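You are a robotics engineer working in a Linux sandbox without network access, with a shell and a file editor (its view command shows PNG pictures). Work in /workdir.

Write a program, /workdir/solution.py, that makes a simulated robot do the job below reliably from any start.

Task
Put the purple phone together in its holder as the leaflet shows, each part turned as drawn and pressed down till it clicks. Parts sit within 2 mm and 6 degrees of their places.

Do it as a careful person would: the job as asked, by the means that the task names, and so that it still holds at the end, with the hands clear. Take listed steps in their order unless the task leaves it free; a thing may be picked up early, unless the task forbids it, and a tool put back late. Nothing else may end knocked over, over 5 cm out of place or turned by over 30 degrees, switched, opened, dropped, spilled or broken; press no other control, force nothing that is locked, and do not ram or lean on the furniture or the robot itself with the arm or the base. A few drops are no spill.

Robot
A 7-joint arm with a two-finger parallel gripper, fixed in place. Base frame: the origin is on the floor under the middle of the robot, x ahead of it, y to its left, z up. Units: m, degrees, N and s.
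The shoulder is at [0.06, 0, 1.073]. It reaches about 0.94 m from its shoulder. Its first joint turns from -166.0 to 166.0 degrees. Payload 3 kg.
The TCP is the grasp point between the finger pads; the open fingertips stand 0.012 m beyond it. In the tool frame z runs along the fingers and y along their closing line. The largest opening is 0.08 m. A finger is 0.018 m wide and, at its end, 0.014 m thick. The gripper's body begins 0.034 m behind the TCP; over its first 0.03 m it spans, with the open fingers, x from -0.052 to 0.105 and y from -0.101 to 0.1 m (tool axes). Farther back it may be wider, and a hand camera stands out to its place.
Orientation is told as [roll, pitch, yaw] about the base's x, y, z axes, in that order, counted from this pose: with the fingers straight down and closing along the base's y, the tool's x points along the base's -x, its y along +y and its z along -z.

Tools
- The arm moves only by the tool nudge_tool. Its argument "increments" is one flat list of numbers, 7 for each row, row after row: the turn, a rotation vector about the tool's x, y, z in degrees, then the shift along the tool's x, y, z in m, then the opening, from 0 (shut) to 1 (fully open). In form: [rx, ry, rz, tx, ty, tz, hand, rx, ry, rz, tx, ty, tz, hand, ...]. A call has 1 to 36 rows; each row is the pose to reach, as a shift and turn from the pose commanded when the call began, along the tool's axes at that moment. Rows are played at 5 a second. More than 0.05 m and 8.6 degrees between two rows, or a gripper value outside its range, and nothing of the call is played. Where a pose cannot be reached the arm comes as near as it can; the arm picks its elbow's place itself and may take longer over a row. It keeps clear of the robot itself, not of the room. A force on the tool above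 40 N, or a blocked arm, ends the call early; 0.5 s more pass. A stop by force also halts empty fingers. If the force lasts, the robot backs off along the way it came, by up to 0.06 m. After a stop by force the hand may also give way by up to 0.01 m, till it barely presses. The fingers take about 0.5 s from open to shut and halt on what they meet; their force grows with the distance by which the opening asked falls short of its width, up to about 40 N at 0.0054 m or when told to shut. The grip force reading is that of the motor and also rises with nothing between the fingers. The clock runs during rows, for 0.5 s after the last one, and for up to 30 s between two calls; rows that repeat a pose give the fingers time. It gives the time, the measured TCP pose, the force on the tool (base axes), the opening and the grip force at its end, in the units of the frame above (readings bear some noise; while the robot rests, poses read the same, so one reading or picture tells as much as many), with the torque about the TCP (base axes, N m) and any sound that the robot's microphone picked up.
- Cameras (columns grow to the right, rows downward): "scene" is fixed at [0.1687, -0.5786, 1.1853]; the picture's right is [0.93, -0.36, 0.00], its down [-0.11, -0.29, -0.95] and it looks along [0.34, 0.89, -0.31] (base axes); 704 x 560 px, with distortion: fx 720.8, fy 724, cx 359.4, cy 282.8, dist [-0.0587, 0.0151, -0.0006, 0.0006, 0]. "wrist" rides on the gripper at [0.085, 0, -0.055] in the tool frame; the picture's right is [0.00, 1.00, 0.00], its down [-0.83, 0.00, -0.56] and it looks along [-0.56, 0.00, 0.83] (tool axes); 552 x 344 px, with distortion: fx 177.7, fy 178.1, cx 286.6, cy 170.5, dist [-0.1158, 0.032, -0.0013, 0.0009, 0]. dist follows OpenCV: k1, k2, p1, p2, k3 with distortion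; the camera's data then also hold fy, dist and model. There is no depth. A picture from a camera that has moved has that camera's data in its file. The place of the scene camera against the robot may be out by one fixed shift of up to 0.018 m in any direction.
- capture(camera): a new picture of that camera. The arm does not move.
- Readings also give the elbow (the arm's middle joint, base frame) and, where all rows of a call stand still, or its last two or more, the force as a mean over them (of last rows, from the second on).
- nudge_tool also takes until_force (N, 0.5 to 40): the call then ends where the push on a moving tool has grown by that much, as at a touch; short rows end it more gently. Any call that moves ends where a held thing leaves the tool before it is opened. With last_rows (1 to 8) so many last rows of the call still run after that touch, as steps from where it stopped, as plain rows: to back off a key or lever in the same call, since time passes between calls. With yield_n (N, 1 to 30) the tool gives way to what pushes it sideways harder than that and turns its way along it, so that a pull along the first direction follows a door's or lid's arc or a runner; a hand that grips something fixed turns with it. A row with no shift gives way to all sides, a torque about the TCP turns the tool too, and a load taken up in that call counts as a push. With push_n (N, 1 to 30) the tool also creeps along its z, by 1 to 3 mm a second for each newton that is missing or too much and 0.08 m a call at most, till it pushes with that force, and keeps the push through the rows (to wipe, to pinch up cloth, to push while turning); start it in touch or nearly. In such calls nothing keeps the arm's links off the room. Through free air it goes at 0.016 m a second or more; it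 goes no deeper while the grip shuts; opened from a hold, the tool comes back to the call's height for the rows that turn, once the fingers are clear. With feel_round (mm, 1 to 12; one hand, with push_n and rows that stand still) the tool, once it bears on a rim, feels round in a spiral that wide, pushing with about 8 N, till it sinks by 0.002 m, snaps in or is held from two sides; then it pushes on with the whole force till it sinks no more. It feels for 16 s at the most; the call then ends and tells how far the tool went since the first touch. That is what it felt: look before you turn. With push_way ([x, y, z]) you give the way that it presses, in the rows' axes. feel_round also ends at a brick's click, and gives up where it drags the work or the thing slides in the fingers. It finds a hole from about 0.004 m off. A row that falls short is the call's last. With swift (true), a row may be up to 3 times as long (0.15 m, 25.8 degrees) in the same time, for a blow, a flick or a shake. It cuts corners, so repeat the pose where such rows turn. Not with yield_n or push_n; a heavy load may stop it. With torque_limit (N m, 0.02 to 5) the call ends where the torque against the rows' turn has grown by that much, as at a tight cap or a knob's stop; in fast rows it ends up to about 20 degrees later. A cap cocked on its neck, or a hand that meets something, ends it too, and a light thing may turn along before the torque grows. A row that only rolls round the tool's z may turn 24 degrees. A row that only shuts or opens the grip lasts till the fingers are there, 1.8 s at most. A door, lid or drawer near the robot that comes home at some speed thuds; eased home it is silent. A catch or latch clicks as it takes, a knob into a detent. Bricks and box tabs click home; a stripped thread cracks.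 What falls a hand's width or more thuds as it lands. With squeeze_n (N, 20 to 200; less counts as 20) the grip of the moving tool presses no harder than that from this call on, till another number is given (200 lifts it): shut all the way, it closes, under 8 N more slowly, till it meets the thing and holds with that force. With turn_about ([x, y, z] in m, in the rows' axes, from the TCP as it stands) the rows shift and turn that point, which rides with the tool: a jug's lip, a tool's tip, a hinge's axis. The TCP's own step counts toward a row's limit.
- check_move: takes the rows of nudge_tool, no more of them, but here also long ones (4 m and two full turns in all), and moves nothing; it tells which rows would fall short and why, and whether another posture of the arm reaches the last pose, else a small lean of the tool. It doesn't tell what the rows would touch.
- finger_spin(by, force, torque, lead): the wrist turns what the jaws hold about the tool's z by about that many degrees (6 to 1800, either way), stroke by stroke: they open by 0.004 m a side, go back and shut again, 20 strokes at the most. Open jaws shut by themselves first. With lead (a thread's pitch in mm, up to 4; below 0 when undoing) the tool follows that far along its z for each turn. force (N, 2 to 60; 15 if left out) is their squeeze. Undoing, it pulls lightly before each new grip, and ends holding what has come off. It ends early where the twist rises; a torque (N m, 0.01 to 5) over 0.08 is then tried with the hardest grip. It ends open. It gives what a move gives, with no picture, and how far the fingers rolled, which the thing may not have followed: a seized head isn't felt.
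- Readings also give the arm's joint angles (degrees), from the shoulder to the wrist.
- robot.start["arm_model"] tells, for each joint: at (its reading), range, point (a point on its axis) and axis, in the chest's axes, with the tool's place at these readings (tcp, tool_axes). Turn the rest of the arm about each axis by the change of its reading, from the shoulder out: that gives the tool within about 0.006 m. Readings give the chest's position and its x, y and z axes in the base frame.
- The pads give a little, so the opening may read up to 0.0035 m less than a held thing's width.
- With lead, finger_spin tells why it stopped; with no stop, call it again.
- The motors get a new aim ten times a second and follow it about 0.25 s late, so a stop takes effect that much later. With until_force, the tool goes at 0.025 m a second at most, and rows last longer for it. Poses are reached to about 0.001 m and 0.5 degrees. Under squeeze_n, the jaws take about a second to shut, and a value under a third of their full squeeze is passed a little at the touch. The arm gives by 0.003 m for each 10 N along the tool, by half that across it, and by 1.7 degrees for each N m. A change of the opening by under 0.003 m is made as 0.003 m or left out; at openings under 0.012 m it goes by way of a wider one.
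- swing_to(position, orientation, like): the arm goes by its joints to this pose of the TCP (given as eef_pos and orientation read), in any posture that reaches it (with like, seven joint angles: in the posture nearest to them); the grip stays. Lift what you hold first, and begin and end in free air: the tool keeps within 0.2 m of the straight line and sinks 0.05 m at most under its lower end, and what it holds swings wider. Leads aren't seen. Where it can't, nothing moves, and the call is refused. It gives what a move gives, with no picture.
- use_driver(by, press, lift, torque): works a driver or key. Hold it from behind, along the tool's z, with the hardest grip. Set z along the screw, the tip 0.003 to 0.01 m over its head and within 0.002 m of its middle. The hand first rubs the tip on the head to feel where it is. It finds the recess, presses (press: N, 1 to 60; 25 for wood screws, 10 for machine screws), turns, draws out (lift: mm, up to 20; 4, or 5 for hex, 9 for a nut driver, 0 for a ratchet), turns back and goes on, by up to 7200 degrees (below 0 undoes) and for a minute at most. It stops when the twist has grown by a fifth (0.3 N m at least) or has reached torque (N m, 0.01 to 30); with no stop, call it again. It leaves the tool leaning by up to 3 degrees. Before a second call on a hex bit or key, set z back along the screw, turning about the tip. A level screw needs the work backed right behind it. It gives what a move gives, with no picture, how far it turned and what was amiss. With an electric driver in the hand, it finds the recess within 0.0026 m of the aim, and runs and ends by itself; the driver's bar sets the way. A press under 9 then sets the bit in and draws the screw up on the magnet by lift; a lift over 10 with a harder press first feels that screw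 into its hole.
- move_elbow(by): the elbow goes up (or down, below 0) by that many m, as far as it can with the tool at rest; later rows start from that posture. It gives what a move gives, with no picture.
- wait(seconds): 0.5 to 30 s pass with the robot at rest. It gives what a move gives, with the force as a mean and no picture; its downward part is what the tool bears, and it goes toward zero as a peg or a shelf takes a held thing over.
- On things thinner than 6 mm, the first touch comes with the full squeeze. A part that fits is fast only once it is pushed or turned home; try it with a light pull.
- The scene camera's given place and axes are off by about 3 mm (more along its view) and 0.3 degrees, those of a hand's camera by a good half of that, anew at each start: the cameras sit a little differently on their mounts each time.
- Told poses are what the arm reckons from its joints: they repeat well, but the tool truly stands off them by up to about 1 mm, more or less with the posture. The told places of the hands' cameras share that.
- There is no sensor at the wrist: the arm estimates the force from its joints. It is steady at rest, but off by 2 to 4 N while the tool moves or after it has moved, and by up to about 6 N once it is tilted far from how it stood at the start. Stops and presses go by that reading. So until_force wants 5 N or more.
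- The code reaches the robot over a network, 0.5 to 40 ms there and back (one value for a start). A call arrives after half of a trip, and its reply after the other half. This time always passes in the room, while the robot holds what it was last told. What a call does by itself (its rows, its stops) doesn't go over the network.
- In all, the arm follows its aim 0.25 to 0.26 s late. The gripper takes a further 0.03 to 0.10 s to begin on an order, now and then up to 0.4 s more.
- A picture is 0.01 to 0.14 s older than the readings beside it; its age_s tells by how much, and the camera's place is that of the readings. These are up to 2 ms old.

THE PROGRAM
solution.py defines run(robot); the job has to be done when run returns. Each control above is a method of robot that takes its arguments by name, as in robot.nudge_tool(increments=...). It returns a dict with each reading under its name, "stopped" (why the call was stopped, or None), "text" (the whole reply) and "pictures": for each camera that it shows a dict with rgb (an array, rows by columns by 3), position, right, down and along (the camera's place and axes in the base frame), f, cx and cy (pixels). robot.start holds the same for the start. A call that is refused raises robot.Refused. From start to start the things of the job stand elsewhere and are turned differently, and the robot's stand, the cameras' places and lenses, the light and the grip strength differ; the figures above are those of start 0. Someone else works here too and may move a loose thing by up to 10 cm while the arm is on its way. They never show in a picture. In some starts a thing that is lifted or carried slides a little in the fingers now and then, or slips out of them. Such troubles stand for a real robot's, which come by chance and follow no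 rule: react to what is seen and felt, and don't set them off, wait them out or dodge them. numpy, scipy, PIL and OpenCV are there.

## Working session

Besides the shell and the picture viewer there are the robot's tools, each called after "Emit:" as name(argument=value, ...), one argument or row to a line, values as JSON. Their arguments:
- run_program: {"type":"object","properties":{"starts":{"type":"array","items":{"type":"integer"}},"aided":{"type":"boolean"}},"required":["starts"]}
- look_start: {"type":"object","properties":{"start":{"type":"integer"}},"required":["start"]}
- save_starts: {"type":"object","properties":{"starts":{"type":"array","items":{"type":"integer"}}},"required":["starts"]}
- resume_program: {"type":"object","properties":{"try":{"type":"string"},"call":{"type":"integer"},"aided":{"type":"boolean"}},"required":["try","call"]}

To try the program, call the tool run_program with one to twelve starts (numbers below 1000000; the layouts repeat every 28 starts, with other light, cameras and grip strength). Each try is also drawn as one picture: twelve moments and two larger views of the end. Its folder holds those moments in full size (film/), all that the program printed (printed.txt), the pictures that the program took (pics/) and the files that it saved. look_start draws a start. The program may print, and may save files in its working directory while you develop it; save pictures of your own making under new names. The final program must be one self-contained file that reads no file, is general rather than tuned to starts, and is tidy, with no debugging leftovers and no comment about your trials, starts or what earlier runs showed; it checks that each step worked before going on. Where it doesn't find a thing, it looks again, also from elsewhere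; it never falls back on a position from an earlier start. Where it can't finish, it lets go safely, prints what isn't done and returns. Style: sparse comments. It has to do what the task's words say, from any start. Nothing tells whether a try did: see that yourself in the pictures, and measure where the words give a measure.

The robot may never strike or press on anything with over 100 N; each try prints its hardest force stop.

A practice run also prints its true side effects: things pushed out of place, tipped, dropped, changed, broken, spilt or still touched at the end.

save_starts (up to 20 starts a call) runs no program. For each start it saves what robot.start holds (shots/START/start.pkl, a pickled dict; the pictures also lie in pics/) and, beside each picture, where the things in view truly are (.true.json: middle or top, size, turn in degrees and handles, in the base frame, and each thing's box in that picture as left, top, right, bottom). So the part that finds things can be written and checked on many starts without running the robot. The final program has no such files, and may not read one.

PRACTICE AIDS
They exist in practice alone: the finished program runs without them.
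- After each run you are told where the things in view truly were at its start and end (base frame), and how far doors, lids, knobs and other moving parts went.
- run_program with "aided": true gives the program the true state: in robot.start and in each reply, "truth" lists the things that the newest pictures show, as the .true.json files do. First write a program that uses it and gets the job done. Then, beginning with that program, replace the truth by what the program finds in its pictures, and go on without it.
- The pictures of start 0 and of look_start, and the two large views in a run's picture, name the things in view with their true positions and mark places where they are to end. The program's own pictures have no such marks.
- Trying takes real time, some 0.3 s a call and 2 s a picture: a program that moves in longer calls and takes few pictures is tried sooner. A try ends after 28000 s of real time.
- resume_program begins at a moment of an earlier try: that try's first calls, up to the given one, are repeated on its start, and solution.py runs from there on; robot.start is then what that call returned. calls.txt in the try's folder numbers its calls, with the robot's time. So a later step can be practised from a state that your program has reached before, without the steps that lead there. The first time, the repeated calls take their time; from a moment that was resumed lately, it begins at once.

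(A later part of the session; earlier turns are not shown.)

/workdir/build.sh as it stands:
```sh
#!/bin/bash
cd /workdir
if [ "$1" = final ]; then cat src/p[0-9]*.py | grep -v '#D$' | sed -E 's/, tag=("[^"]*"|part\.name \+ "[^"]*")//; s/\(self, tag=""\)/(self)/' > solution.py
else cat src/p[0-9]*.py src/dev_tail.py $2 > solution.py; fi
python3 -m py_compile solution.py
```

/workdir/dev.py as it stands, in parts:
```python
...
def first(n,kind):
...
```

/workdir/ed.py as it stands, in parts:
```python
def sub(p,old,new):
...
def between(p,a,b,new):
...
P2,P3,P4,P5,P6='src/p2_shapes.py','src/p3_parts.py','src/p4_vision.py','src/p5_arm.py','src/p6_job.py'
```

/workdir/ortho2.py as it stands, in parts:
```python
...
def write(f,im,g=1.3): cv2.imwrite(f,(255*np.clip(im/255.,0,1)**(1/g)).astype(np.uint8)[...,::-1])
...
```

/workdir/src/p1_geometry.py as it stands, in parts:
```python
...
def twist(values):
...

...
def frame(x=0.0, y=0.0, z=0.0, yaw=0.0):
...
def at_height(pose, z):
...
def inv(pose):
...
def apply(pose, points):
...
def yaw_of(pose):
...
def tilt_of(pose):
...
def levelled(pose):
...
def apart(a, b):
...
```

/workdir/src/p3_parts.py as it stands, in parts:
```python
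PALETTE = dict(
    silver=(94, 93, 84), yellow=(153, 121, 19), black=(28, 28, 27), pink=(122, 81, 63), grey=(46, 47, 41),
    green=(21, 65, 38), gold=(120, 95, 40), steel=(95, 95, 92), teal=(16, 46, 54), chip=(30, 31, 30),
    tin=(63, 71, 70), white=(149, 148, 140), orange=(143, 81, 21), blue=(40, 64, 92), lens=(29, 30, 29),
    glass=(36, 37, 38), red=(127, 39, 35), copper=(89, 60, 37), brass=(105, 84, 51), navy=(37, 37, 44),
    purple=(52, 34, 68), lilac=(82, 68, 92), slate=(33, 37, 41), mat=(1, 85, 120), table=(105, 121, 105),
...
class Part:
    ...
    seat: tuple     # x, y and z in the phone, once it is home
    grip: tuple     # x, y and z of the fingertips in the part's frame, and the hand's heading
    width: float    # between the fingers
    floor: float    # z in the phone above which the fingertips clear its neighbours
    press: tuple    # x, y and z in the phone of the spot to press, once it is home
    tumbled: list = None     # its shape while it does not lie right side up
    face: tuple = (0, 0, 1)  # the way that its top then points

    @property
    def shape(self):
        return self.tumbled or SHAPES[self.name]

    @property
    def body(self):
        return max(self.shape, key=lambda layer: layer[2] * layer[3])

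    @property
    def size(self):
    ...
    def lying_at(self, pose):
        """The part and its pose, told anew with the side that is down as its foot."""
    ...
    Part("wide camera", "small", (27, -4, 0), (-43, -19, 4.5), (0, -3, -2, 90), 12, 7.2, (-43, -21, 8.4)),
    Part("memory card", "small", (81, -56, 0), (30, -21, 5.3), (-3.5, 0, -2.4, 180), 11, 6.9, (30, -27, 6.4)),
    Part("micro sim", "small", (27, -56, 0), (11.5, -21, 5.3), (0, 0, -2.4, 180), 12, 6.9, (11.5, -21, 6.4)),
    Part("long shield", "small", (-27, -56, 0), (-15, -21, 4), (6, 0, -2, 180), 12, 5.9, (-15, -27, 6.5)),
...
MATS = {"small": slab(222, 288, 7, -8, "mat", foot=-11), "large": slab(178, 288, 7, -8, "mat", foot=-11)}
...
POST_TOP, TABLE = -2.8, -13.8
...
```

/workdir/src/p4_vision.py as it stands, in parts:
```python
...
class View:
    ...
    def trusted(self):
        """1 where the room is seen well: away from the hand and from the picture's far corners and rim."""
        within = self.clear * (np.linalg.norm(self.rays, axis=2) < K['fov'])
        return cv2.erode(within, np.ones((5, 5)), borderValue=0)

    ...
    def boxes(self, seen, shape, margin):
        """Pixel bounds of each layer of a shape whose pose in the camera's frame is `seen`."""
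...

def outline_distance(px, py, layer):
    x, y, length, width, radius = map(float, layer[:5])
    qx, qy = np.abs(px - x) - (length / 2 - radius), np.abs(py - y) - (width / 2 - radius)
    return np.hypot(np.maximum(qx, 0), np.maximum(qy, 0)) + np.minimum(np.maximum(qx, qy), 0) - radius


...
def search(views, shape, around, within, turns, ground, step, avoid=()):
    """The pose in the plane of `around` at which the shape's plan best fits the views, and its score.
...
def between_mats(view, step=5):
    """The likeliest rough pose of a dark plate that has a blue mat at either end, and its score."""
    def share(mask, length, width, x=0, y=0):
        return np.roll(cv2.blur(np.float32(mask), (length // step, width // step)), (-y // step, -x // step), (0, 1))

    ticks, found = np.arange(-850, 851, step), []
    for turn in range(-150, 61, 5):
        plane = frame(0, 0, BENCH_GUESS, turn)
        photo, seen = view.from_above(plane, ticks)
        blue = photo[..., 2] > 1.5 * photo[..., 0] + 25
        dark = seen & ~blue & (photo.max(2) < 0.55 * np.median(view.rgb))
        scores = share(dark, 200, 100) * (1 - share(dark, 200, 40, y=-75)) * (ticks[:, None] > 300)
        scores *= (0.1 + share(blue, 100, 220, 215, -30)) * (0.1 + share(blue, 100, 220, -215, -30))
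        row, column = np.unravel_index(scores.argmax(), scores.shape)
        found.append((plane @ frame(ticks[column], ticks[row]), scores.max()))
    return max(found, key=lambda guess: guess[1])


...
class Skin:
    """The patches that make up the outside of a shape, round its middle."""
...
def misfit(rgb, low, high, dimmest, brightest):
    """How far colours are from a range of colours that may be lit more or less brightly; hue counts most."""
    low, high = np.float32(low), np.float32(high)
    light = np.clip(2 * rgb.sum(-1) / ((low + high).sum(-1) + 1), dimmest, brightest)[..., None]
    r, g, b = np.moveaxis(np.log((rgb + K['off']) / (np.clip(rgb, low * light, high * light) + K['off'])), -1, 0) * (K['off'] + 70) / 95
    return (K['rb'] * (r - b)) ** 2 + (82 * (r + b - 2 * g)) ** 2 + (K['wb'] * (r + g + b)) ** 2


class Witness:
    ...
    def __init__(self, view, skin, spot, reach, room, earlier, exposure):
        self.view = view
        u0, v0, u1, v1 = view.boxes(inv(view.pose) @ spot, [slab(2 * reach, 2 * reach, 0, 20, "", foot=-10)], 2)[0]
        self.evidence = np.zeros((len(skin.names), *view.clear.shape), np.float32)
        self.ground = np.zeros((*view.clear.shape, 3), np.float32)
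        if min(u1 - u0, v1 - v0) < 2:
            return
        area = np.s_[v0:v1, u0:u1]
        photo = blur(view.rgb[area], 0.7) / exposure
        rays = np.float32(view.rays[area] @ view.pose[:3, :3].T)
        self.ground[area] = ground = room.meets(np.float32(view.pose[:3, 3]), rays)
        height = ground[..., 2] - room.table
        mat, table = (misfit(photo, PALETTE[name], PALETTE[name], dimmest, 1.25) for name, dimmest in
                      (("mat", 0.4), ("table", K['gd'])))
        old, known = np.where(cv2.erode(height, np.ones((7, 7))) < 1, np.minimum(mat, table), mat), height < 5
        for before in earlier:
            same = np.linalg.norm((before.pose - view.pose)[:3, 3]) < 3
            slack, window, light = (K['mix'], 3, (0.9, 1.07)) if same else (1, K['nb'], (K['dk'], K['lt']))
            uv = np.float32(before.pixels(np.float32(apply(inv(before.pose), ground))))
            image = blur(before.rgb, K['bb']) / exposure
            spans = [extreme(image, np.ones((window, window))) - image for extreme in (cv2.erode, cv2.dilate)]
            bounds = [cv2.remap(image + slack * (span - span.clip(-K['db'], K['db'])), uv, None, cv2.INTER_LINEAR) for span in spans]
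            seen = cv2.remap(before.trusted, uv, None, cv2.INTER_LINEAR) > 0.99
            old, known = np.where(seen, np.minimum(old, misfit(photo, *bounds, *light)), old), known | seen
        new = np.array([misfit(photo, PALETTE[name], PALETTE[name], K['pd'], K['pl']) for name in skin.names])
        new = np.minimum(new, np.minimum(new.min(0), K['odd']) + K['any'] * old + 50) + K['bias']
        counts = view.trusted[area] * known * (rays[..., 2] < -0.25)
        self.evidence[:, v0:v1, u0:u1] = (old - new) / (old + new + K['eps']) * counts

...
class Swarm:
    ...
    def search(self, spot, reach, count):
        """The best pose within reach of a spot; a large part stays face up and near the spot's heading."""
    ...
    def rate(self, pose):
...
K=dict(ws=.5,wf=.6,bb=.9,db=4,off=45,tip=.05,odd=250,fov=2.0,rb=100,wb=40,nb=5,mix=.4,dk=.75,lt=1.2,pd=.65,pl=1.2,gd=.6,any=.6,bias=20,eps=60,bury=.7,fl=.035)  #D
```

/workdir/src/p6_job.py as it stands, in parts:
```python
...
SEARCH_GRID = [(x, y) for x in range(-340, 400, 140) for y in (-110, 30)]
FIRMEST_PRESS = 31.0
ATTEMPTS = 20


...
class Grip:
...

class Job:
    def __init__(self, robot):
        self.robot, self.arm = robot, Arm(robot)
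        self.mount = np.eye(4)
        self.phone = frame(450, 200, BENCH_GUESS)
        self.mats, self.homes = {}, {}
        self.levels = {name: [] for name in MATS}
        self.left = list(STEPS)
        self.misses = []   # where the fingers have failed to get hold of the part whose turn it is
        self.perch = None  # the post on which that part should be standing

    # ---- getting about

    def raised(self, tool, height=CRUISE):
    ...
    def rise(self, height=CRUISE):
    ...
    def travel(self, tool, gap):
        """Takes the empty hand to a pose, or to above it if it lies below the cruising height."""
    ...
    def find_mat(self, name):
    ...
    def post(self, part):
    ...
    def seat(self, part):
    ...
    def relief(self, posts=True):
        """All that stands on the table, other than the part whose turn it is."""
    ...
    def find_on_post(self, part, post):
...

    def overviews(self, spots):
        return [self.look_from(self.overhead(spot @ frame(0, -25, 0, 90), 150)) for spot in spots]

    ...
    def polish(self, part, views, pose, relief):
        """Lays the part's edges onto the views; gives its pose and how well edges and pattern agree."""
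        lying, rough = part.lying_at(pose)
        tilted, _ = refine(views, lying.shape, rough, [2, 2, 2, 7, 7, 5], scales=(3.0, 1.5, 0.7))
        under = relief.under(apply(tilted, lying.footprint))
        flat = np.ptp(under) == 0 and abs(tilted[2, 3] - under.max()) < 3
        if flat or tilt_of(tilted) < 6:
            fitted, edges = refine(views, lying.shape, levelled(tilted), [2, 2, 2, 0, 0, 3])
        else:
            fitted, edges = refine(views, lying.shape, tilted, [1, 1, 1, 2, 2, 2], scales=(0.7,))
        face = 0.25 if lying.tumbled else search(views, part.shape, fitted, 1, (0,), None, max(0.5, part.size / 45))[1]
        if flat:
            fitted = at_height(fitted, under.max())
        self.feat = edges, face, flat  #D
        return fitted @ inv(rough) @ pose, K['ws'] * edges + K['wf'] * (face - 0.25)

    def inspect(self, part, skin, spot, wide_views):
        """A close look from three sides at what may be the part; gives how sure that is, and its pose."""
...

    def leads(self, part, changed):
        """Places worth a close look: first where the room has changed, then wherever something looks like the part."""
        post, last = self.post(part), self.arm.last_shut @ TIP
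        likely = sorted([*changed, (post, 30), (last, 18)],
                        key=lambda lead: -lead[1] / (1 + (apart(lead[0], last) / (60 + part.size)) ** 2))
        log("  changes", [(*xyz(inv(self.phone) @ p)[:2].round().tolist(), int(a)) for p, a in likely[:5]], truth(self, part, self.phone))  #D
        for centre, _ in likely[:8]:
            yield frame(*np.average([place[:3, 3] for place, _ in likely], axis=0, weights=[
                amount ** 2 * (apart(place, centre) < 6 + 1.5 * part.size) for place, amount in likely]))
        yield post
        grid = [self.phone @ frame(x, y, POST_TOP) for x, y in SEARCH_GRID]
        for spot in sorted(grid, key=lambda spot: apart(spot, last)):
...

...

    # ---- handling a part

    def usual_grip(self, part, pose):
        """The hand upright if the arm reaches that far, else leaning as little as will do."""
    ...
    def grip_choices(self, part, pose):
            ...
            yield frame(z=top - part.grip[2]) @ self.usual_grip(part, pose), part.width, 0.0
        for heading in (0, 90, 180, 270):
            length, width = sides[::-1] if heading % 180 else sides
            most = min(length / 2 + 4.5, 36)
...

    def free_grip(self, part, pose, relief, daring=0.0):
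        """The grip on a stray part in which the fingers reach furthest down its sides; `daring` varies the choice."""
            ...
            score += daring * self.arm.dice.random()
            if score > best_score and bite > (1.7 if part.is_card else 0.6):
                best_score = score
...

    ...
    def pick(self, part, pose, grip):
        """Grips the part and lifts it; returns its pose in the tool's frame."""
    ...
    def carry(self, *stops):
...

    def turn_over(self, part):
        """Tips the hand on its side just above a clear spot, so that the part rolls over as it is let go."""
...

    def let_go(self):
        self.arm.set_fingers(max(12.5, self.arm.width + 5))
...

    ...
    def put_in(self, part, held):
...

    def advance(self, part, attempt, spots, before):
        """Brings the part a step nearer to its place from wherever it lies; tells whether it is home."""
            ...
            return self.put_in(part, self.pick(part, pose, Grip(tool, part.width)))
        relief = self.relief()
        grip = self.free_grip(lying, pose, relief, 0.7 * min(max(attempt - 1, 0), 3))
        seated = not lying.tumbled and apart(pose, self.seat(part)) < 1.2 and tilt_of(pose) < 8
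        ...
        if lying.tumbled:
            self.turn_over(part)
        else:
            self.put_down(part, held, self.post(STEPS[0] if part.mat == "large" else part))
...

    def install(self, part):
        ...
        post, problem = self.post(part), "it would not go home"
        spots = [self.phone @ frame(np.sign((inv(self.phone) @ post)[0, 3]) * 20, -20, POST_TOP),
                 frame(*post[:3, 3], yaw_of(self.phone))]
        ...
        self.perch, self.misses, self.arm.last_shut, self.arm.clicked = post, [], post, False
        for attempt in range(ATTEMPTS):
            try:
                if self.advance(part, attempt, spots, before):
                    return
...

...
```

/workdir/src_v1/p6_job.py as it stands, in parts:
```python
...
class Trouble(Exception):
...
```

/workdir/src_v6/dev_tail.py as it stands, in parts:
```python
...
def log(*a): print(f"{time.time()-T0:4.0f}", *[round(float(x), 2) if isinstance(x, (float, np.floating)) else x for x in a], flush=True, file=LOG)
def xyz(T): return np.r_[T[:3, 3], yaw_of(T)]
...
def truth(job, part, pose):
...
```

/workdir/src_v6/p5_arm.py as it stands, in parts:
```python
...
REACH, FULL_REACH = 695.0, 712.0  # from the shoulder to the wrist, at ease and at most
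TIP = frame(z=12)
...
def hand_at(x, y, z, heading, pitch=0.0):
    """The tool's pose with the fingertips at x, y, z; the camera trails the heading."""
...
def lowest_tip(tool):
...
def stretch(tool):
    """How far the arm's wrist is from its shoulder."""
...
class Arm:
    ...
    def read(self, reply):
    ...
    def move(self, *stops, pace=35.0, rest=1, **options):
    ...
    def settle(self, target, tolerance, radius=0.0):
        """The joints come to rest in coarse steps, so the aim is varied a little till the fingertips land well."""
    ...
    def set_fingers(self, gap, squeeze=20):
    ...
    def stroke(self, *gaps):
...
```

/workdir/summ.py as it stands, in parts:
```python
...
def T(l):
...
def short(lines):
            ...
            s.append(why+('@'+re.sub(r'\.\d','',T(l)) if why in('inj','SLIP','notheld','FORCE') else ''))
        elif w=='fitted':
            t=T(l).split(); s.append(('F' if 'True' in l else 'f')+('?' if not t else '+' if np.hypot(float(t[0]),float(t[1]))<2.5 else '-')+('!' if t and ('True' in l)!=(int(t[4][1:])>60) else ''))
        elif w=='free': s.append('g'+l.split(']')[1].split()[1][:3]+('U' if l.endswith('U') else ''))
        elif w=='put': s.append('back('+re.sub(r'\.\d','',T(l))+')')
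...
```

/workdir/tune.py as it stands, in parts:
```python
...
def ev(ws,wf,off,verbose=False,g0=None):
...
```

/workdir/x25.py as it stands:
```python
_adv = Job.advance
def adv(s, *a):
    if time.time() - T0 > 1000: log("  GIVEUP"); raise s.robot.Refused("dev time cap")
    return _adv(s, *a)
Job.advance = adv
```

```bash
cd /workdir; cat > tune2.py <<'E'
exec(open('tune.py').read().split('for ws in')[0])
print(ev(.8,.45,.3,True))
E
python3 tune2.py | cut -c1-150; sed -n '/^class Match/,/def paint/p' src/p4_vision.py
```

```text
chassis 11 low 72 106 112 113 | neg | 163:e3 0:e2 217:e2 279:e3 14:e3 102:e3
port bo 17 low 17 20 63 110 | neg | 469:t8/32 164:e2t12/31 346:e3 75:e2 77:e2
logic b 13 low 44 82 88 88 | neg 0(19) 0(16) 0(4) | 78:e2
headpho 15 low 87 89 91 120 | neg 12(370) 0(373) 0(367) |
ear spe 11 low 88 92 98 99 | neg | 30:t0/180
selfie  10 low 105 120 122 126 | neg |
coin mo 8 low 0 0 0 11 | neg 30(112) 0(175) 0(172) | 173:t109/90 114:t0/180
speaker 13 low 54 55 68 87 | neg | 218:e2 176:e4t90/47 219:e4
square  13 low 39 51 90 99 | neg 3(220) 0(223) 0(184) | 229:e8 226:e7t115/90 85:e2 230:e4 224:e4
zoom ca 11 low 86 113 139 143 | neg |
wide ca 17 low 93 98 114 116 | neg | 134:t180/158 137:t180/159
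memory  17 low 53 164 166 167 | neg 22(292) 11(538) 0(190) | 531:e4t57/131
micro s 19 low 172 177 178 179 | neg |
long sh 11 low 0 41 54 76 | neg 13(448) 11(463) 6(445) | 52:e2t67/90
link bo 23 low 42 53 60 69 | neg 46(547) 23(559) 8(586) | 90:e2
pouch b 7 low 144 160 169 171 | neg | 91:e2
antenna 0 low | neg | ? 76 56 41 38 24 14 2 0 0
chargin 0 low | neg | ? 256
back sh 0 low | neg | ? 190 178
camera  0 low | neg | ? 207 184 168 116 33 2 0 0 0 0 0 0
bad 29 pos q [0.13 0.49 0.74 1.12 1.51] neg q [0.   0.03 0.12 0.46]
(np.int64(12), np.int64(4))
class Match:
    """Compares a shape with one view by their edges; the colours of its faces are taken from the view."""

    def __init__(self, view, shape, seen, scale):
        self.view, self.shape, self.scale = view, shape, scale
        boxes = view.boxes(seen, shape, 8 + 3 * scale)
        self.low, self.high = boxes[:, :2].min(0), boxes[:, 2:].max(0)
        self.area = np.s_[self.low[1]:self.high[1], self.low[0]:self.high[0]]
        self.clear = view.clear[self.area][..., None]
        self.usable = (self.high - self.low).min() > 8 and self.clear.sum() > 50
        if self.usable:
            self.weights = [np.maximum(blur(self.clear, sigma), 1e-3) for sigma in (scale, 2.5 + scale)]
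            self.data = self.edges(view.rgb[self.area])
            self.names = sorted({layer[7] for layer in shape} | {layer[7] + " side" for layer in shape
                                                                 if layer[6] > layer[5]})

    def edges(self, image):
        image = image * self.clear
        fine, coarse = self.weights
        return (blur(image, self.scale) / fine - blur(image, 2.5 + self.scale) / coarse) * self.clear

    def paint(self, seen, colours):
```

```bash
cd /workdir; python3 - <<'E'
from ed import *
import re
s=open(P4).read()
s=re.sub(r"\nK=dict.*#D\n?","\n",s)
s=s.replace("< K['fov'])","< 2)")
s=s.replace("""    r, g, b = np.moveaxis(np.log((rgb + K['off']) / (np.clip(rgb, low * light, high * light) + K['off'])), -1, 0) * (K['off'] + 70) / 95
    return (K['rb'] * (r - b)) ** 2 + (82 * (r + b - 2 * g)) ** 2 + (K['wb'] * (r + g + b)) ** 2
""","""    r, g, b = np.moveaxis(np.log((rgb + 45) / (np.clip(rgb, low * light, high * light) + 45)), -1, 0)
    return (121 * (r - b)) ** 2 + (99 * (r + b - 2 * g)) ** 2 + (48 * (r + g + b)) ** 2
""")
s=s.replace("""        mat, table = (misfit(photo, PALETTE[name], PALETTE[name], dimmest, 1.25) for name, dimmest in
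                      (("mat", 0.4), ("table", K['gd'])))
""","""        mat, table = (misfit(photo, PALETTE[name], PALETTE[name], dimmest, 1.25)
                      for name, dimmest in (("mat", 0.4), ("table", 0.6)))
""")
s=s.replace("(K['mix'], 3, (0.9, 1.07)) if same else (1, K['nb'], (K['dk'], K['lt']))","(0.4, 3, (0.9, 1.07)) if same else (1, 5, (0.75, 1.2))")
s=s.replace("K['bb']","0.9").replace("""            bounds = [cv2.remap(image + slack * (span - span.clip(-K['db'], K['db'])), uv, None, cv2.INTER_LINEAR) for span in spans]
""","""            bounds = [cv2.remap(image + slack * (span - span.clip(-4, 4)), uv, None, cv2.INTER_LINEAR)
                      for span in spans]
""")
for k,v in dict(pd=.65,pl=1.2,odd=250,any=.6,bias=20,eps=60,tip=.05,fl=.035,bury=.7).items(): s=s.replace("K['%s']"%k,str(v))
assert "K[" not in s
s=s.replace('''    @property
    def rays(self):''','''    def hide(self, shape, pose):
        for u0, v0, u1, v1 in self.boxes(inv(self.pose) @ pose, shape, 3):
            self.clear[v0:v1, u0:u1] = 0

    @property
    def exposure(self):
        """How bright the mats are in this picture, against the palette."""
        blue = self.rgb[..., 2][is_blue(self.rgb)]
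        return float(np.median(blue)) / 115 if len(blue) else 1.0

    @property
    def rays(self):''')
s=s.replace('''def outline_distance(''','''def is_blue(rgb):
    return rgb[..., 2] > 1.5 * rgb[..., 0] + 25


def outline_distance(''')
s=s.replace("blue = photo[..., 2] > 1.5 * photo[..., 0] + 25","blue = is_blue(photo)")
open(P4,'w').write(s)

sub(P6,"""        face = 0.25 if lying.tumbled else search(views, part.shape, fitted, 1, (0,), None, max(0.5, part.size / 45))[1]
""","""        face = 0.3 if lying.tumbled else search(views, part.shape, fitted, 1, (0,), None, max(0.5, part.size / 45))[1]
""")
sub(P6,"K['ws'] * edges + K['wf'] * (face - 0.25)","0.8 * edges + 0.45 * (face - 0.3)")
between(P6,"    def leads(self","    # ---- handling a part",'''    def sightings(self, part, skin, views, around, reach):
        """Places that look like the part in wide views, likeliest first."""
        swarm, spots = self.swarm(skin, views, around, reach), []
        peaks = [peak for witness in swarm.witnesses for peak in witness.peaks(part.size)]
        for spot, _ in sorted(peaks, key=lambda peak: -peak[1]):
            if apart(spot, around) < reach and all(apart(spot, other) > 4 + part.size for other in spots):
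                spots.append(spot @ frame(yaw=yaw_of(self.phone)))
        poses = sorted((swarm.search(spot, 4 + 0.6 * part.size, 1200) for spot in spots[:10]), key=swarm.rate)[::-1]
        log("  sightings", [(*xyz(inv(self.phone) @ p)[:2].round().tolist(), round(swarm.rate(p), 2)) for p in poses[:5]], truth(self, part, self.phone))  #D
        return [(pose @ frame(*skin.middle), swarm.rate(pose)) for pose in poses]

    def leads(self, part, skin, wide_views):
        """Places worth a close look: what the wide views show, where the part was or belongs, then the whole table."""
        last = self.arm.last_shut @ TIP
        seen = self.sightings(part, skin, wide_views, self.phone, 480)
        yield from [spot for spot, likely in seen[:4] if likely > 0.1]
        yield from (at_height(spot, self.phone[2, 3]) for spot in (last, self.post(part), self.seat(part)))
        yield from [spot for spot, _ in seen[:7]]
        grid = [self.phone @ frame(x, y, POST_TOP) for x, y in SEARCH_GRID]
        for area in sorted(grid, key=lambda area: apart(area, last)):
            seen = self.sightings(part, skin, self.overviews([area]), area, 120)
            yield from [spot for spot, likely in seen[:2] if likely > 0.25]

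    def hunt(self, part):
        """Finds a part that is not on its post; gives how it lies and its pose."""
        for name in MATS:
            self.find_mat(name)
        skin, wide_views = Skin(part.shape), self.overviews(self.lookouts(part))
        best, best_score, tried = None, 0.2, []
        for lead in self.leads(part, skin, wide_views):
            if all(apart(lead, other) > 8 + 0.6 * part.size for other in tried):
                tried.append(lead)
                score, pose = self.inspect(part, skin, lead, wide_views)
                score -= 0.15 * sum(apart(pose, miss) < 5 + part.size / 2 for miss in self.misses)
                log("  weighed", score, tilt_of(pose), truth(self, part, frame(*apply(pose, skin.middle), yaw_of(pose))))  #D
                if score > best_score:
                    best, best_score = pose, score
                if best_score > max(0.75 - 0.07 * len(tried), 0.35):
                    break
        if best is None:
            raise Trouble(f"the {part.name} was not found")
        return part.lying_at(best)

''')
sub(P6,'''    def overviews(self, spots):''','''    def lookouts(self, part):
        """Two spots from which the part's whole way to the phone is in view."""
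        if part.mat == "large":
            return [self.phone @ frame(-20, -20, POST_TOP), frame(*self.post(part)[:3, 3], yaw_of(self.phone))]
        return [self.phone @ frame(20, -60, POST_TOP), self.mats["small"] @ frame(-20, -80)]

    def overviews(self, spots):''')
between(P6,"        for heading in (0, 90, 180, 270):\n            length","    def free_grip",'''        far = stretch(levelled(pose) @ hand_at(0, 0, top, 0)) > REACH - part.size
        pitches = (0, -12, -24, 24) if far else (0, -12, 24) if part.tumbled else (0,)
        for heading, pitch in product((0, 90, 180, 270), pitches):
            length, width = sides[::-1] if heading % 180 else sides
            most = min(length / 2 + 4.5, 36)
            roll = np.clip(np.degrees(np.arcsin((pose @ frame(yaw=heading))[2, 1])), -14, 14)
            for shift, share in product(np.linspace(-most, most, 15), (0, 0.4, 0.7, 1) if abs(roll) > 4 else (0,)):
                inner = np.clip(shift + 7 * np.sign(pitch), min(2 - length / 2, 0), max(length / 2 - 2, 0))
                spot = levelled(pose @ frame(x, y, top, heading) @ frame(inner)) @ twist([0, 0, 0, share * roll, 0, 0])
                tool = spot @ hand_at(0, 0, 0, 0, pitch) @ frame(inner - shift)
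                cost = 0.6 + (shift / most) ** 2 + abs(pitch) / 40
                if part.tumbled:
                    upward, _ = righting(part, inv(tool) @ pose)
                    cost -= 2 * (upward > 0.1) + 3 * np.clip(upward, 0, 0.7)
                if width < 70:
                    yield tool, width, cost

''')
sub(P6,'''class Job:''','''def righting(part, held):
    """How far up a held part's face can be turned, and by which pitch of the hand; a gentle one is preferred."""
    *gentle, steep = [((hand_at(0, 0, 0, 0, pitch) @ held)[2, :3] @ part.face, pitch) for pitch in (-20, 35, STEEP)]
    return max(gentle) if max(gentle)[0] > 0.55 else steep


class Job:''')
sub(P6,"ATTEMPTS = 20\n","STEEP = 85  # the pitch of a hand that lies on its side\nATTEMPTS = 20\n")
sub(P6,"""        self.perch = None  # the post on which that part should be standing
""","""        self.perch = None  # the post on which that part should be standing
        self.earlier = []  # views of the room as it was before that part was touched
        self.exposure = 1.0
""")
between(P6,"    def turn_over(self","    def let_go",'''    def turn_over(self, part, held):
        """Sets a tumbled part down leaning so that it falls face up, or lets it roll out of a hand on its side."""
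        spot = self.mats["small"] @ frame(0, 20) if part.is_card else self.phone @ frame(45, -112, TABLE)
        _, pitch = righting(part, held)
        if pitch == STEEP:
            upright, tipped, low = (spot @ hand_at(0, 0, z, 160, p) for z, p in ((70, 0), (90, STEEP), (56, STEEP)))
        else:
            low = spot @ hand_at(0, 0, 0, 90, pitch)
            corners = apply(low @ held, np.r_[part.footprint, part.footprint + (0, 0, part.body[6])])
            low = frame(z=spot[2, 3] + 1.5 - min(lowest_tip(low), corners[:, 2].min())) @ low
            upright, tipped = spot @ hand_at(0, 0, 45, 90), frame(z=30) @ low
        self.carry(upright)
        self.arm.move(upright, tipped)
        try:
            self.arm.move(low, pace=5, touching=True, until_force=10)
            self.arm.set_fingers(self.arm.width + 12)
        finally:
            self.arm.move(tipped, upright, pace=15)
        log("  turned over", pitch, truth(self, part, self.phone))  #D

''')
between(P6,"    def advance(self","        relief = self.relief()\n        grip",'''    def advance(self, part, attempt, before):
        """Brings the part a step nearer to its place from wherever it lies; tells whether it is home."""
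        perch, self.perch = self.perch, None
        standing = None if perch is None else self.find_on_post(part, perch)
        lying, pose = self.hunt(part) if standing is None else (part, standing)
        if not self.earlier:
            for view in before:
                view.hide(lying.shape, pose)
            self.earlier = before
        if standing is not None and stretch(tool := self.usual_grip(part, pose)) <= FULL_REACH:
            return self.put_in(part, self.pick(part, pose, Grip(tool, part.width)))
''')
sub(P6,"            self.turn_over(part)\n","            self.turn_over(lying, held @ inv(levelled(pose)) @ pose)\n")
between(P6,"        spots = [self.phone @ frame(np.sign","        for attempt in range(ATTEMPTS)",'''        before = self.overviews(self.lookouts(part))
        self.earlier, self.exposure = [], before[1].exposure
        self.perch, self.misses, self.arm.last_shut, self.arm.clicked = post, [], post, False
''')
sub(P6,"self.advance(part, attempt, spots, before)","self.advance(part, attempt, before)")
sub(P6,"bite > (1.7 if part.is_card else 0.6)","bite > (2.3 if part.is_card else 0.6)")
sub(P3,"(-3.5, 0, -2.4, 180)","(-3.5, 0, -3.2, 180)")
sub(P3,"(0, 0, -2.4, 180), 12","(0, 0, -3.2, 180), 12")
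for f in('x18.py','x24.py'): sub(f,"self.turn_over(part)","self.turn_over(replace(part,face=(0,0,-1)),held)")
sub('summ.py',"""        elif w=='fitted':
            t=T(l).split(); s.append(('F' if 'True' in l else 'f')+('?' if not t else '+' if np.hypot(float(t[0]),float(t[1]))<2.5 else '-')+('!' if t and ('True' in l)!=(int(t[4][1:])>60) else ''))
""","""        elif w=='weighed':
            t=T(l).split(); sc,tl=map(float,l.split()[1:3]); s.append(('?' if not t else '+' if np.hypot(float(t[0]),float(t[1]))<2.5 else '-')+'%.0f'%(100*sc)+('t%.0f'%tl if tl>5 else '')+('!' if t and abs(tl-int(t[4][1:]))>30 and np.hypot(float(t[0]),float(t[1]))<6 else ''))
""")
E
./build.sh dev x25.py; awk 'length>120 && !/#D$/' src/p*.py; grep -n "def carry" -A4 src/p6_job.py
```

```text
422:    def carry(self, *stops):
423-        height = max(CARRY, lowest_tip(self.arm.aim) - self.phone[2, 3])
424-        self.arm.move(*[frame(z=self.phone[2, 3] + height - lowest_tip(stop)) @ stop for stop in stops], pace=24)
425-
426-    def place(self, part, held):
```

```bash
cd /workdir; cat > x29.py <<'E'

# provoke real flips at the pinch
FLIPPED=set(); WHO=("memory card","micro sim","link board","square shield","long shield")
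_pick=Job.pick
def pick(self,part,pose,grip):
    if part.name in WHO and part.name not in FLIPPED and not grip.depth:
        FLIPPED.add(part.name); arm=self.arm
        self.travel(grip.tool,round(grip.width)+5); arm.settle(grip.tool,0.4)
        for i in range(25):
            arm.stroke(arm.width+8); arm.stroke(grip.width-3); arm.set_fingers(0)
            ok=-2.6<arm.width-grip.width<1.5
            if not ok:
                log("  provoked",i,arm.width,truth(self,part,pose)); raise Trouble("INJECTED pinch")
            arm.set_fingers(grip.width+5)
            t=[t for t in TRUTH.get("now") or [] if t["name"].endswith(part.name)]
            if t and t[0]["tilt"]>25: raise Trouble("INJECTED tipped")
        self.rise(); pose=self.find_on_post(part,self.post(part))
        if pose is None: raise Trouble("INJECTED lost")
        grip=Grip(self.usual_grip(part,pose),part.width)
    return _pick(self,part,pose,grip)
Job.pick=pick
_install=Job.install
def install(self,part):
    try: _install(self,part)
    except Trouble as e:
        log("  GIVEUP",e)
        if part.name in("chassis","logic board"): raise
Job.install=install
E
cat x29.py x25.py > tmp/x.py; ./build.sh dev tmp/x.py
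```

```text
(no output)
```

Emit:
run_program(
  starts=[1,2,3,4],
  aided=true,
)

```text
start 1: the program ran to its end; ended at 1516 s after 1377 calls; force stops 1, the hardest at 40 N; side effects: none; picture: runs/059_start1/film.png
truly, at the start (base frame, m): phone chassis middle [0.473, 0.525, 0.755], turned -95.0 degrees; logic board middle [0.567, 0.516, 0.753], turned -95.0 degrees; port board middle [0.652, 0.129, 0.753], turned -86.0 degrees; selfie camera middle [0.656, 0.076, 0.753], turned -86.0 degrees; ear speaker middle [0.66, 0.022, 0.753], turned -86.0 degrees; headphone module middle [0.665, -0.032, 0.753], turned -86.0 degrees; speaker block middle [0.602, 0.126, 0.754], turned -86.0 degrees; coin motor middle [0.606, 0.072, 0.753], turned -86.0 degrees; wide camera middle [0.611, 0.018, 0.753], turned -86.0 degrees; zoom camera middle [0.615, -0.036, 0.753], turned -86.0 degrees; square shield middle [0.55, 0.121, 0.752], turned -86.0 degrees; long shield middle [0.555, 0.068, 0.752], turned -86.0 degrees; micro sim middle [0.559, 0.014, 0.751], turned -86.0 degrees; memory card middle [0.563, -0.04, 0.751], turned -86.0 degrees; link board middle [0.499, 0.117, 0.752], turned -86.0 degrees; pouch battery middle [0.716, 0.107, 0.753], turned -86.0 degrees
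truly, at the end (base frame, m): phone chassis middle [0.625, 0.31, 0.758], turned -90.0 degrees; back shell middle [0.625, 0.31, 0.761], turned -90.0 degrees; camera bezel middle [0.614, 0.353, 0.764], turned -90.0 degrees; large parts rest middle [0.565, 0.517, 0.748], turned -95.0 degrees; phone leaflet middle [0.902, 0.228, 0.873], turned -94.0 degrees; small parts rest middle [0.612, 0.045, 0.748], turned -86.0 degrees; port cover middle [0.685, 0.7, 0.754], turned 0.0 degrees; power bank top middle [0.6, 0.728, 0.756], turned -90.0 degrees; plus plate middle [0.515, 0.728, 0.752], turned -90.0 degrees

start 2: the program ran to its end; ended at 1553 s after 1383 calls; force stops 0; side effects: none; picture: runs/059_start2/film.png
truly, at the start (base frame, m): phone chassis middle [0.065, 0.657, 0.755], turned -36.0 degrees; logic board middle [0.12, 0.733, 0.753], turned -36.0 degrees; port board middle [0.42, 0.49, 0.753], turned -40.0 degrees; selfie camera middle [0.461, 0.456, 0.753], turned -40.0 degrees; ear speaker middle [0.503, 0.422, 0.753], turned -40.0 degrees; headphone module middle [0.545, 0.387, 0.753], turned -40.0 degrees; speaker block middle [0.388, 0.452, 0.754], turned -40.0 degrees; coin motor middle [0.43, 0.417, 0.753], turned -40.0 degrees; wide camera middle [0.471, 0.383, 0.753], turned -40.0 degrees; zoom camera middle [0.513, 0.349, 0.753], turned -40.0 degrees; square shield middle [0.355, 0.412, 0.752], turned -40.0 degrees; long shield middle [0.397, 0.377, 0.752], turned -40.0 degrees; micro sim middle [0.438, 0.343, 0.751], turned -40.0 degrees; memory card middle [0.48, 0.309, 0.751], turned -40.0 degrees; link board middle [0.322, 0.372, 0.752], turned -40.0 degrees; pouch battery middle [0.48, 0.521, 0.753],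 turned -40.0 degrees
truly, at the end (base frame, m): phone chassis middle [0.293, 0.59, 0.758], turned -45.0 degrees; back shell middle [0.293, 0.59, 0.761], turned -45.0 degrees; camera bezel middle [0.255, 0.613, 0.764], turned -45.0 degrees; large parts rest middle [0.119, 0.731, 0.748], turned -36.0 degrees; phone leaflet middle [0.446, 0.847, 0.873], turned -53.0 degrees; small parts rest middle [0.453, 0.403, 0.748], turned -40.0 degrees; port cover middle [0.06, 0.909, 0.754], turned 45.0 degrees; power bank top middle [-0.02, 0.868, 0.756], turned -45.0 degrees; plus plate middle [-0.08, 0.808, 0.752], turned -45.0 degrees

start 3: the program ran to its end; ended at 2110 s after 1251 calls; force stops 0; side effects: none; picture: runs/059_start3/film.png
truly, at the start (base frame, m): phone chassis middle [0.499, 0.538, 0.755], turned -88.0 degrees; logic board middle [0.593, 0.541, 0.753], turned -88.0 degrees; port board middle [0.621, 0.145, 0.753], turned -97.0 degrees; selfie camera middle [0.615, 0.092, 0.753], turned -97.0 degrees; ear speaker middle [0.609, 0.038, 0.753], turned -97.0 degrees; headphone module middle [0.603, -0.016, 0.753], turned -97.0 degrees; speaker block middle [0.572, 0.151, 0.754], turned -97.0 degrees; coin motor middle [0.565, 0.097, 0.753], turned -97.0 degrees; wide camera middle [0.559, 0.044, 0.753], turned -97.0 degrees; zoom camera middle [0.553, -0.01, 0.753], turned -97.0 degrees; square shield middle [0.52, 0.157, 0.752], turned -97.0 degrees; long shield middle [0.514, 0.103, 0.752], turned -97.0 degrees; micro sim middle [0.508, 0.05, 0.751], turned -97.0 degrees; memory card middle [0.502, -0.004, 0.751], turned -97.0 degrees; link board middle [0.468, 0.163, 0.752], turned -97.0 degrees; pouch battery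 middle [0.68, 0.112, 0.753], turned -97.0 degrees
truly, at the end (base frame, m): phone chassis middle [0.625, 0.31, 0.758], turned -90.0 degrees; logic board middle [0.625, 0.314, 0.758], turned -90.0 degrees; port board middle [0.61, 0.252, 0.758], turned -91.0 degrees; selfie camera middle [0.609, 0.371, 0.758], turned -90.0 degrees; ear speaker middle [0.625, 0.371, 0.758], turned -90.0 degrees; headphone module middle [0.641, 0.371, 0.758], turned -90.0 degrees; speaker block middle [0.634, 0.252, 0.759], turned -90.0 degrees; coin motor middle [0.649, 0.253, 0.758], turned -90.0 degrees; wide camera middle [0.606, 0.353, 0.76], turned -90.0 degrees; zoom camera middle [0.622, 0.353, 0.76], turned -90.0 degrees; square shield middle [0.642, 0.353, 0.759], turned -89.0 degrees; long shield middle [0.513, 0.104, 0.753], turned -95.0 degrees; micro sim middle [0.508, 0.05, 0.752], turned -95.0 degrees; link board middle [0.466, 0.162, 0.753], turned -95.0 degrees; pouch battery middle [0.672, 0.109, 0.754], turned -96.0 degrees; charging coil middle [0.669, 0.008, 0.752], turned -95.0 degrees
Stopped: dev time cap. Not fitted: memory card, micro sim, long shield, link board, pouch battery, antenna cover, charging coil, back shell, camera bezel.

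start 4: the program ran to its end; ended at 1829 s after 1488 calls; force stops 0; side effects: none; picture: runs/059_start4/film.png
truly, at the start (base frame, m): phone chassis middle [-0.002, 0.665, 0.755], turned -37.0 degrees; logic board middle [0.054, 0.74, 0.753], turned -37.0 degrees; port board middle [0.342, 0.496, 0.753], turned -57.0 degrees; selfie camera middle [0.371, 0.451, 0.753], turned -57.0 degrees; ear speaker middle [0.4, 0.406, 0.753], turned -57.0 degrees; headphone module middle [0.43, 0.36, 0.753], turned -57.0 degrees; speaker block middle [0.3, 0.469, 0.754], turned -57.0 degrees; coin motor middle [0.329, 0.424, 0.753], turned -57.0 degrees; wide camera middle [0.358, 0.378, 0.753], turned -57.0 degrees; zoom camera middle [0.388, 0.333, 0.753], turned -57.0 degrees; square shield middle [0.256, 0.441, 0.752], turned -57.0 degrees; long shield middle [0.285, 0.395, 0.752], turned -57.0 degrees; micro sim middle [0.315, 0.35, 0.751], turned -57.0 degrees; memory card middle [0.344, 0.305, 0.751], turned -57.0 degrees; link board middle [0.212, 0.412, 0.752], turned -57.0 degrees; pouch battery middle [0.408, 0.507, 0.753], turned -57.0 degrees
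truly, at the end (base frame, m): phone chassis middle [0.223, 0.59, 0.758], turned -45.0 degrees; back shell middle [0.223, 0.59, 0.761], turned -46.0 degrees; camera bezel middle [0.185, 0.614, 0.765], turned -45.0 degrees; large parts rest middle [0.053, 0.739, 0.748], turned -37.0 degrees; phone leaflet middle [0.385, 0.833, 0.873], turned -37.0 degrees; small parts rest middle [0.35, 0.407, 0.748], turned -56.0 degrees; port cover middle [-0.011, 0.909, 0.754], turned 45.0 degrees; power bank top middle [-0.091, 0.868, 0.756], turned -45.0 degrees; plus plate middle [-0.151, 0.808, 0.752], turned -45.0 degrees
```

```bash
cd /workdir; python3 summ.py 059; python3 summ.py 059_start3 memory 5000
```

```text
== runs/059_start1
speaker  40N CLICK
== runs/059_start2
headphon gave CLICK
== runs/059_start3
chassis SLIP@-177 -95 -0 y2 t13 +187t15 g11. back(-0 0 3 y-0 t0) noclick
memory c inj@315 -124 1 y-7 t67 +146t64 g10. turn@242 -36 -11 y-6 t0 +220 slid@10 0 -0 y-1 t0 +224 slid@8 -0 -0 y-2 t0 +223 slid@10 0 -0 y1 t0 +192 slid@13 0 -3 y-3 t0 -17t90 -28t90 -23t90 -14 -0t107 -0t103 -0t89 -18 -23 -21 -18 -14 -24 -2
== runs/059_start4
logic bo gave CLICK
memory c inj@291 -116 1 y154 t111 +220 slid@22 1 -1 y-1 t0 +200 slid@11 -0 -1 y0 t0 +213 slid@3 -0 -1 y0 t0 +191 slid@1 0 -0 y0 t0 +183 g3.4 back(1 0 -1 y23 t0) CLICK
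link boa inj@120 -130 3 y-35 t90 +91t90 g12. turn@45 -95 -13 y-91 t0 +155 g2.3 back(-0 -0 -0 y-0 t0) gave CLICK
== runs/059_start3
search [0.5 0.  0.  0. ] 0.98
refine [ 0.74  0.16  0.49 -0.2 ] 0.83 T<-0.2 0.0 -1.2 y-0 t0>
>> stopped in row 1: the held thing left the tool; the commande None [] [0.0, -0.5, 1.2] [9.1, 23.8, -6.5, 145.4, 13.8, 11.2, -93.6]
provoked 19 7.5 T<0.9 -0.8 4.0 y-0 t67>
TROUBLE INJECTED pinch T<315.1 -124.4 1.5 y-7 t67>
sightings [(315.0, -129.0, 0.65), (-174.0, 339.0, 0.2), (161.0, 339.0, 0.18), (31.0, 331.0, 0.18), (-93.0, 337.0, 0.18)] T<314.1 -129.4 -6.5 y-8 t63>
reading [ 314.38 -128.32   -5.45   -7.34] 64.19 R 0.92 0.76 S F 0.49 0.98 False
reading [ 314.15 -128.6    -5.33  171.65] 119.94 R 0.8 0.7 S F 0.26 0.3 False
reading [ 316.61 -127.13   -4.18  -95.49] 55.36 R 0.66 0.65 S F 0.25 0.85 False
weighed 1.46 64.19 T<-0.1 -0.8 -1.2 y-1 t63>
free grip [ -0.05   4.2    1.59  20.44 -20.05  88.39] 15.0 10.48 True
felt -0.28 False
gripped 15.0 14.6 20.2 T<-0.1 1.3 3.9 y0 t63>
turned over 35 T<242.9 -36.6 -11.5 y-6 t0>
sightings [(243.0, -37.0, 0.93), (-161.0, 338.0, 0.2), (-96.0, 332.0, 0.19), (21.0, 326.0, 0.19), (161.0, 336.0, 0.18)] T<242.9 -36.6 -11.5 y-6 t0>
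reading [242.74 -35.81 -10.8   -6.53] 0.0 R 1.24 1.23 S F 0.83 0.99 True
reading [242.6  -35.82 -10.1  173.94] 180.0 R 1.04 1.05 S F 0.48 0.3 True
reading [242.74 -35.81 -10.8   -6.53] 0.0 R 1.22 1.23 S F 0.83 0.99 True
weighed 2.2 0.0 T<0.3 -0.7 -1.0 y1 t0>
slid [-34.    -0.11   0.     0.18] to [208.95 -32.05 -10.8   -6.35] T<10.0 0.5 -0.7 y-1 t0>
sightings [(219.0, -33.0, 0.97), (29.0, 325.0, 0.18), (164.0, 338.0, 0.18), (440.0, -12.0, 0.14), (-163.0, 341.0, 0.1)] T<218.9 -32.6 -11.5 y-7 t0>
reading [219.14 -32.38 -10.8   -7.06] 0.0 R 1.26 1.25 S F 0.85 0.99 True
reading [218.99 -32.38 -10.1  173.03] 180.0 R 1.05 1.06 S F 0.5 0.3 True
reading [219.14 -32.38 -10.8   -7.06] 0.0 R 1.24 1.25 S F 0.85 0.99 True
weighed 2.24 0.0 T<-0.2 -0.3 -1.0 y0 t0>
slid [-34.    -0.45   0.     0.76] to [185.34 -28.65 -10.8   -6.3 ] T<8.6 -0.1 -0.7 y-2 t0>
sightings [(195.0, -29.0, 0.94), (14.0, 325.0, 0.09), (-164.0, 340.0, 0.09), (367.0, -285.0, 0.02), (473.0, 65.0, 0.02)] T<193.9 -29.7 -11.5 y-8 t0>
reading [194.34 -28.76 -10.8   -8.59] 0.0 R 1.26 1.26 S F 0.83 0.99 True
reading [194.21 -28.75 -10.1  171.57] 180.0 R 1.06 1.05 S F 0.47 0.3 True
reading [194.34 -28.76 -10.8   -8.59] 0.0 R 1.26 1.26 S F 0.83 0.99 True
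weighed 2.23 0.0 T<-0.3 -1.0 -1.0 y1 t0>
slid [-33.97  -1.36   0.     2.3 ] to [160.55 -25.03 -10.8   -6.29] T<10.4 0.4 -0.7 y1 t0>
sightings [(171.0, -26.0, 0.74), (27.0, 323.0, 0.18), (163.0, 337.0, 0.18), (-163.0, 341.0, 0.09), (259.0, 258.0, 0.09)] T<170.9 -25.7 -11.5 y-5 t0>
reading [170.94 -24.79 -10.8   -5.61] 0.0 R 1.11 1.1 S F 0.64 0.99 True
reading [170.66 -24.81 -10.1  175.37] 180.0 R 0.88 0.88 S F 0.33 0.3 True
reading [170.94 -24.79 -10.8   -5.61] 0.0 R 1.11 1.1 S F 0.64 0.99 True
weighed 1.92 0.0 T<0.1 -0.9 -1.0 y1 t0>
slid [-34.     0.43   0.    -0.72] to [137.14 -21.04 -10.8   -6.33] T<13.8 0.8 -3.7 y-3 t0>
sightings [(164.0, 340.0, 0.2), (30.0, 325.0, 0.2), (-176.0, 346.0, 0.19), (415.0, -27.0, 0.15), (445.0, -8.0, 0.15)] T<150.9 -21.8 -14.5 y-9 t0>
reading [140.05 334.3   -6.3  114.42] 90.0 R 0.19 0.16 S F 0.0 0.3 True
reading [139.17 334.25  -6.3  -65.05] 90.0 R 0.19 0.17 S F 0.0 0.3 True
reading [136.72 331.12  -4.84  74.74] 0.0 R -0.05 -0.1 S F 0.02 0.15 False
weighed 0.17 90.0 T<-329.1 137.3 -8.2 y-123 t0>
reading [ 14.94 326.81  -6.3  100.54] 90.0 R 0.31 0.28 S F 0.0 0.3 True
reading [ 14.12 325.7   -6.3  -75.43] 90.0 R 0.13 0.11 S F 0.0 0.3 True
reading [ 21.84 327.02  -6.64  54.26] 0.0 R -0.01 -0.02 S F 0.01 0.12 False
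weighed 0.28 90.0 T<-367.2 -69.9 -8.2 y-109 t0>
reading [-159.46  343.78   -6.3    99.53] 90.0 R 0.17 0.14 S F 0.11 0.3 True
reading [-159.16  342.13   -6.3   -81.82] 90.0 R 0.05 0.04 S F 0.07 0.3 True
reading [-153.54  346.35   -6.89   17.03] 12.92 R -0.1 -0.15 S F 0.0 0.03 False
weighed 0.23 90.0 T<-411.6 -245.5 -8.2 y-108 t0>
reading [417.71 -21.91 -13.8  114.48] 0.0 R 0.28 0.23 S F 0.01 0.07 True
reading [420.15 -19.65 -13.1  -65.28] 180.0 R 0.1 0.09 S F 0.0 0.3 True
reading [417.2  -17.53 -13.8   96.71] 0.0 R 0.26 0.19 S F 0.02 0.08 True
weighed 0.14 0.0 T<110.7 242.8 -1.0 y-123 t0>
reading [117.8  -22.04  -6.3  -53.66] 90.0 R -0.17 -0.45 S F 0.0 0.3 True
reading [118.   -22.23  -6.3  126.71] 90.0 R -0.18 -0.45 S F 0.0 0.3 True
reading [124.43 -23.87 -11.51 173.26] 7.34 R -1.02 -0.97 S F 0.17 0.77 False
weighed 0.0 106.96 T<16.7 26.3 -8.5 y45 t0>
reading [ 312.29 -122.55    1.99  -62.24] 97.6 R -0.05 -0.16 S F 0.02 0.3 False
reading [ 311.88 -122.78    5.04  119.71] 90.0 R -0.05 -0.15 S F 0.03 0.3 True
reading [ 311.83 -120.66   -4.38 -109.63] 0.0 R -0.66 -0.4 S F 0.07 0.21 False
weighed 0.0 102.8 T<-170.5 -86.3 -17.4 y50 t0>
reading [ 54.43 -19.92   9.01 174.01] 90.0 R -0.24 -0.34 S F 0.12 0.3 False
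reading [ 53.7  -20.11   8.49  -6.  ] 90.0 R -0.25 -0.39 S F 0.07 0.3 False
reading [  54.02  -23.21    8.51 -178.9 ] 6.73 R -1.11 -1.12 S F 0.04 0.4 False
weighed 0.0 89.19 T<-94.6 -19.8 -26.5 y-175 t0>
reading [442.2
```

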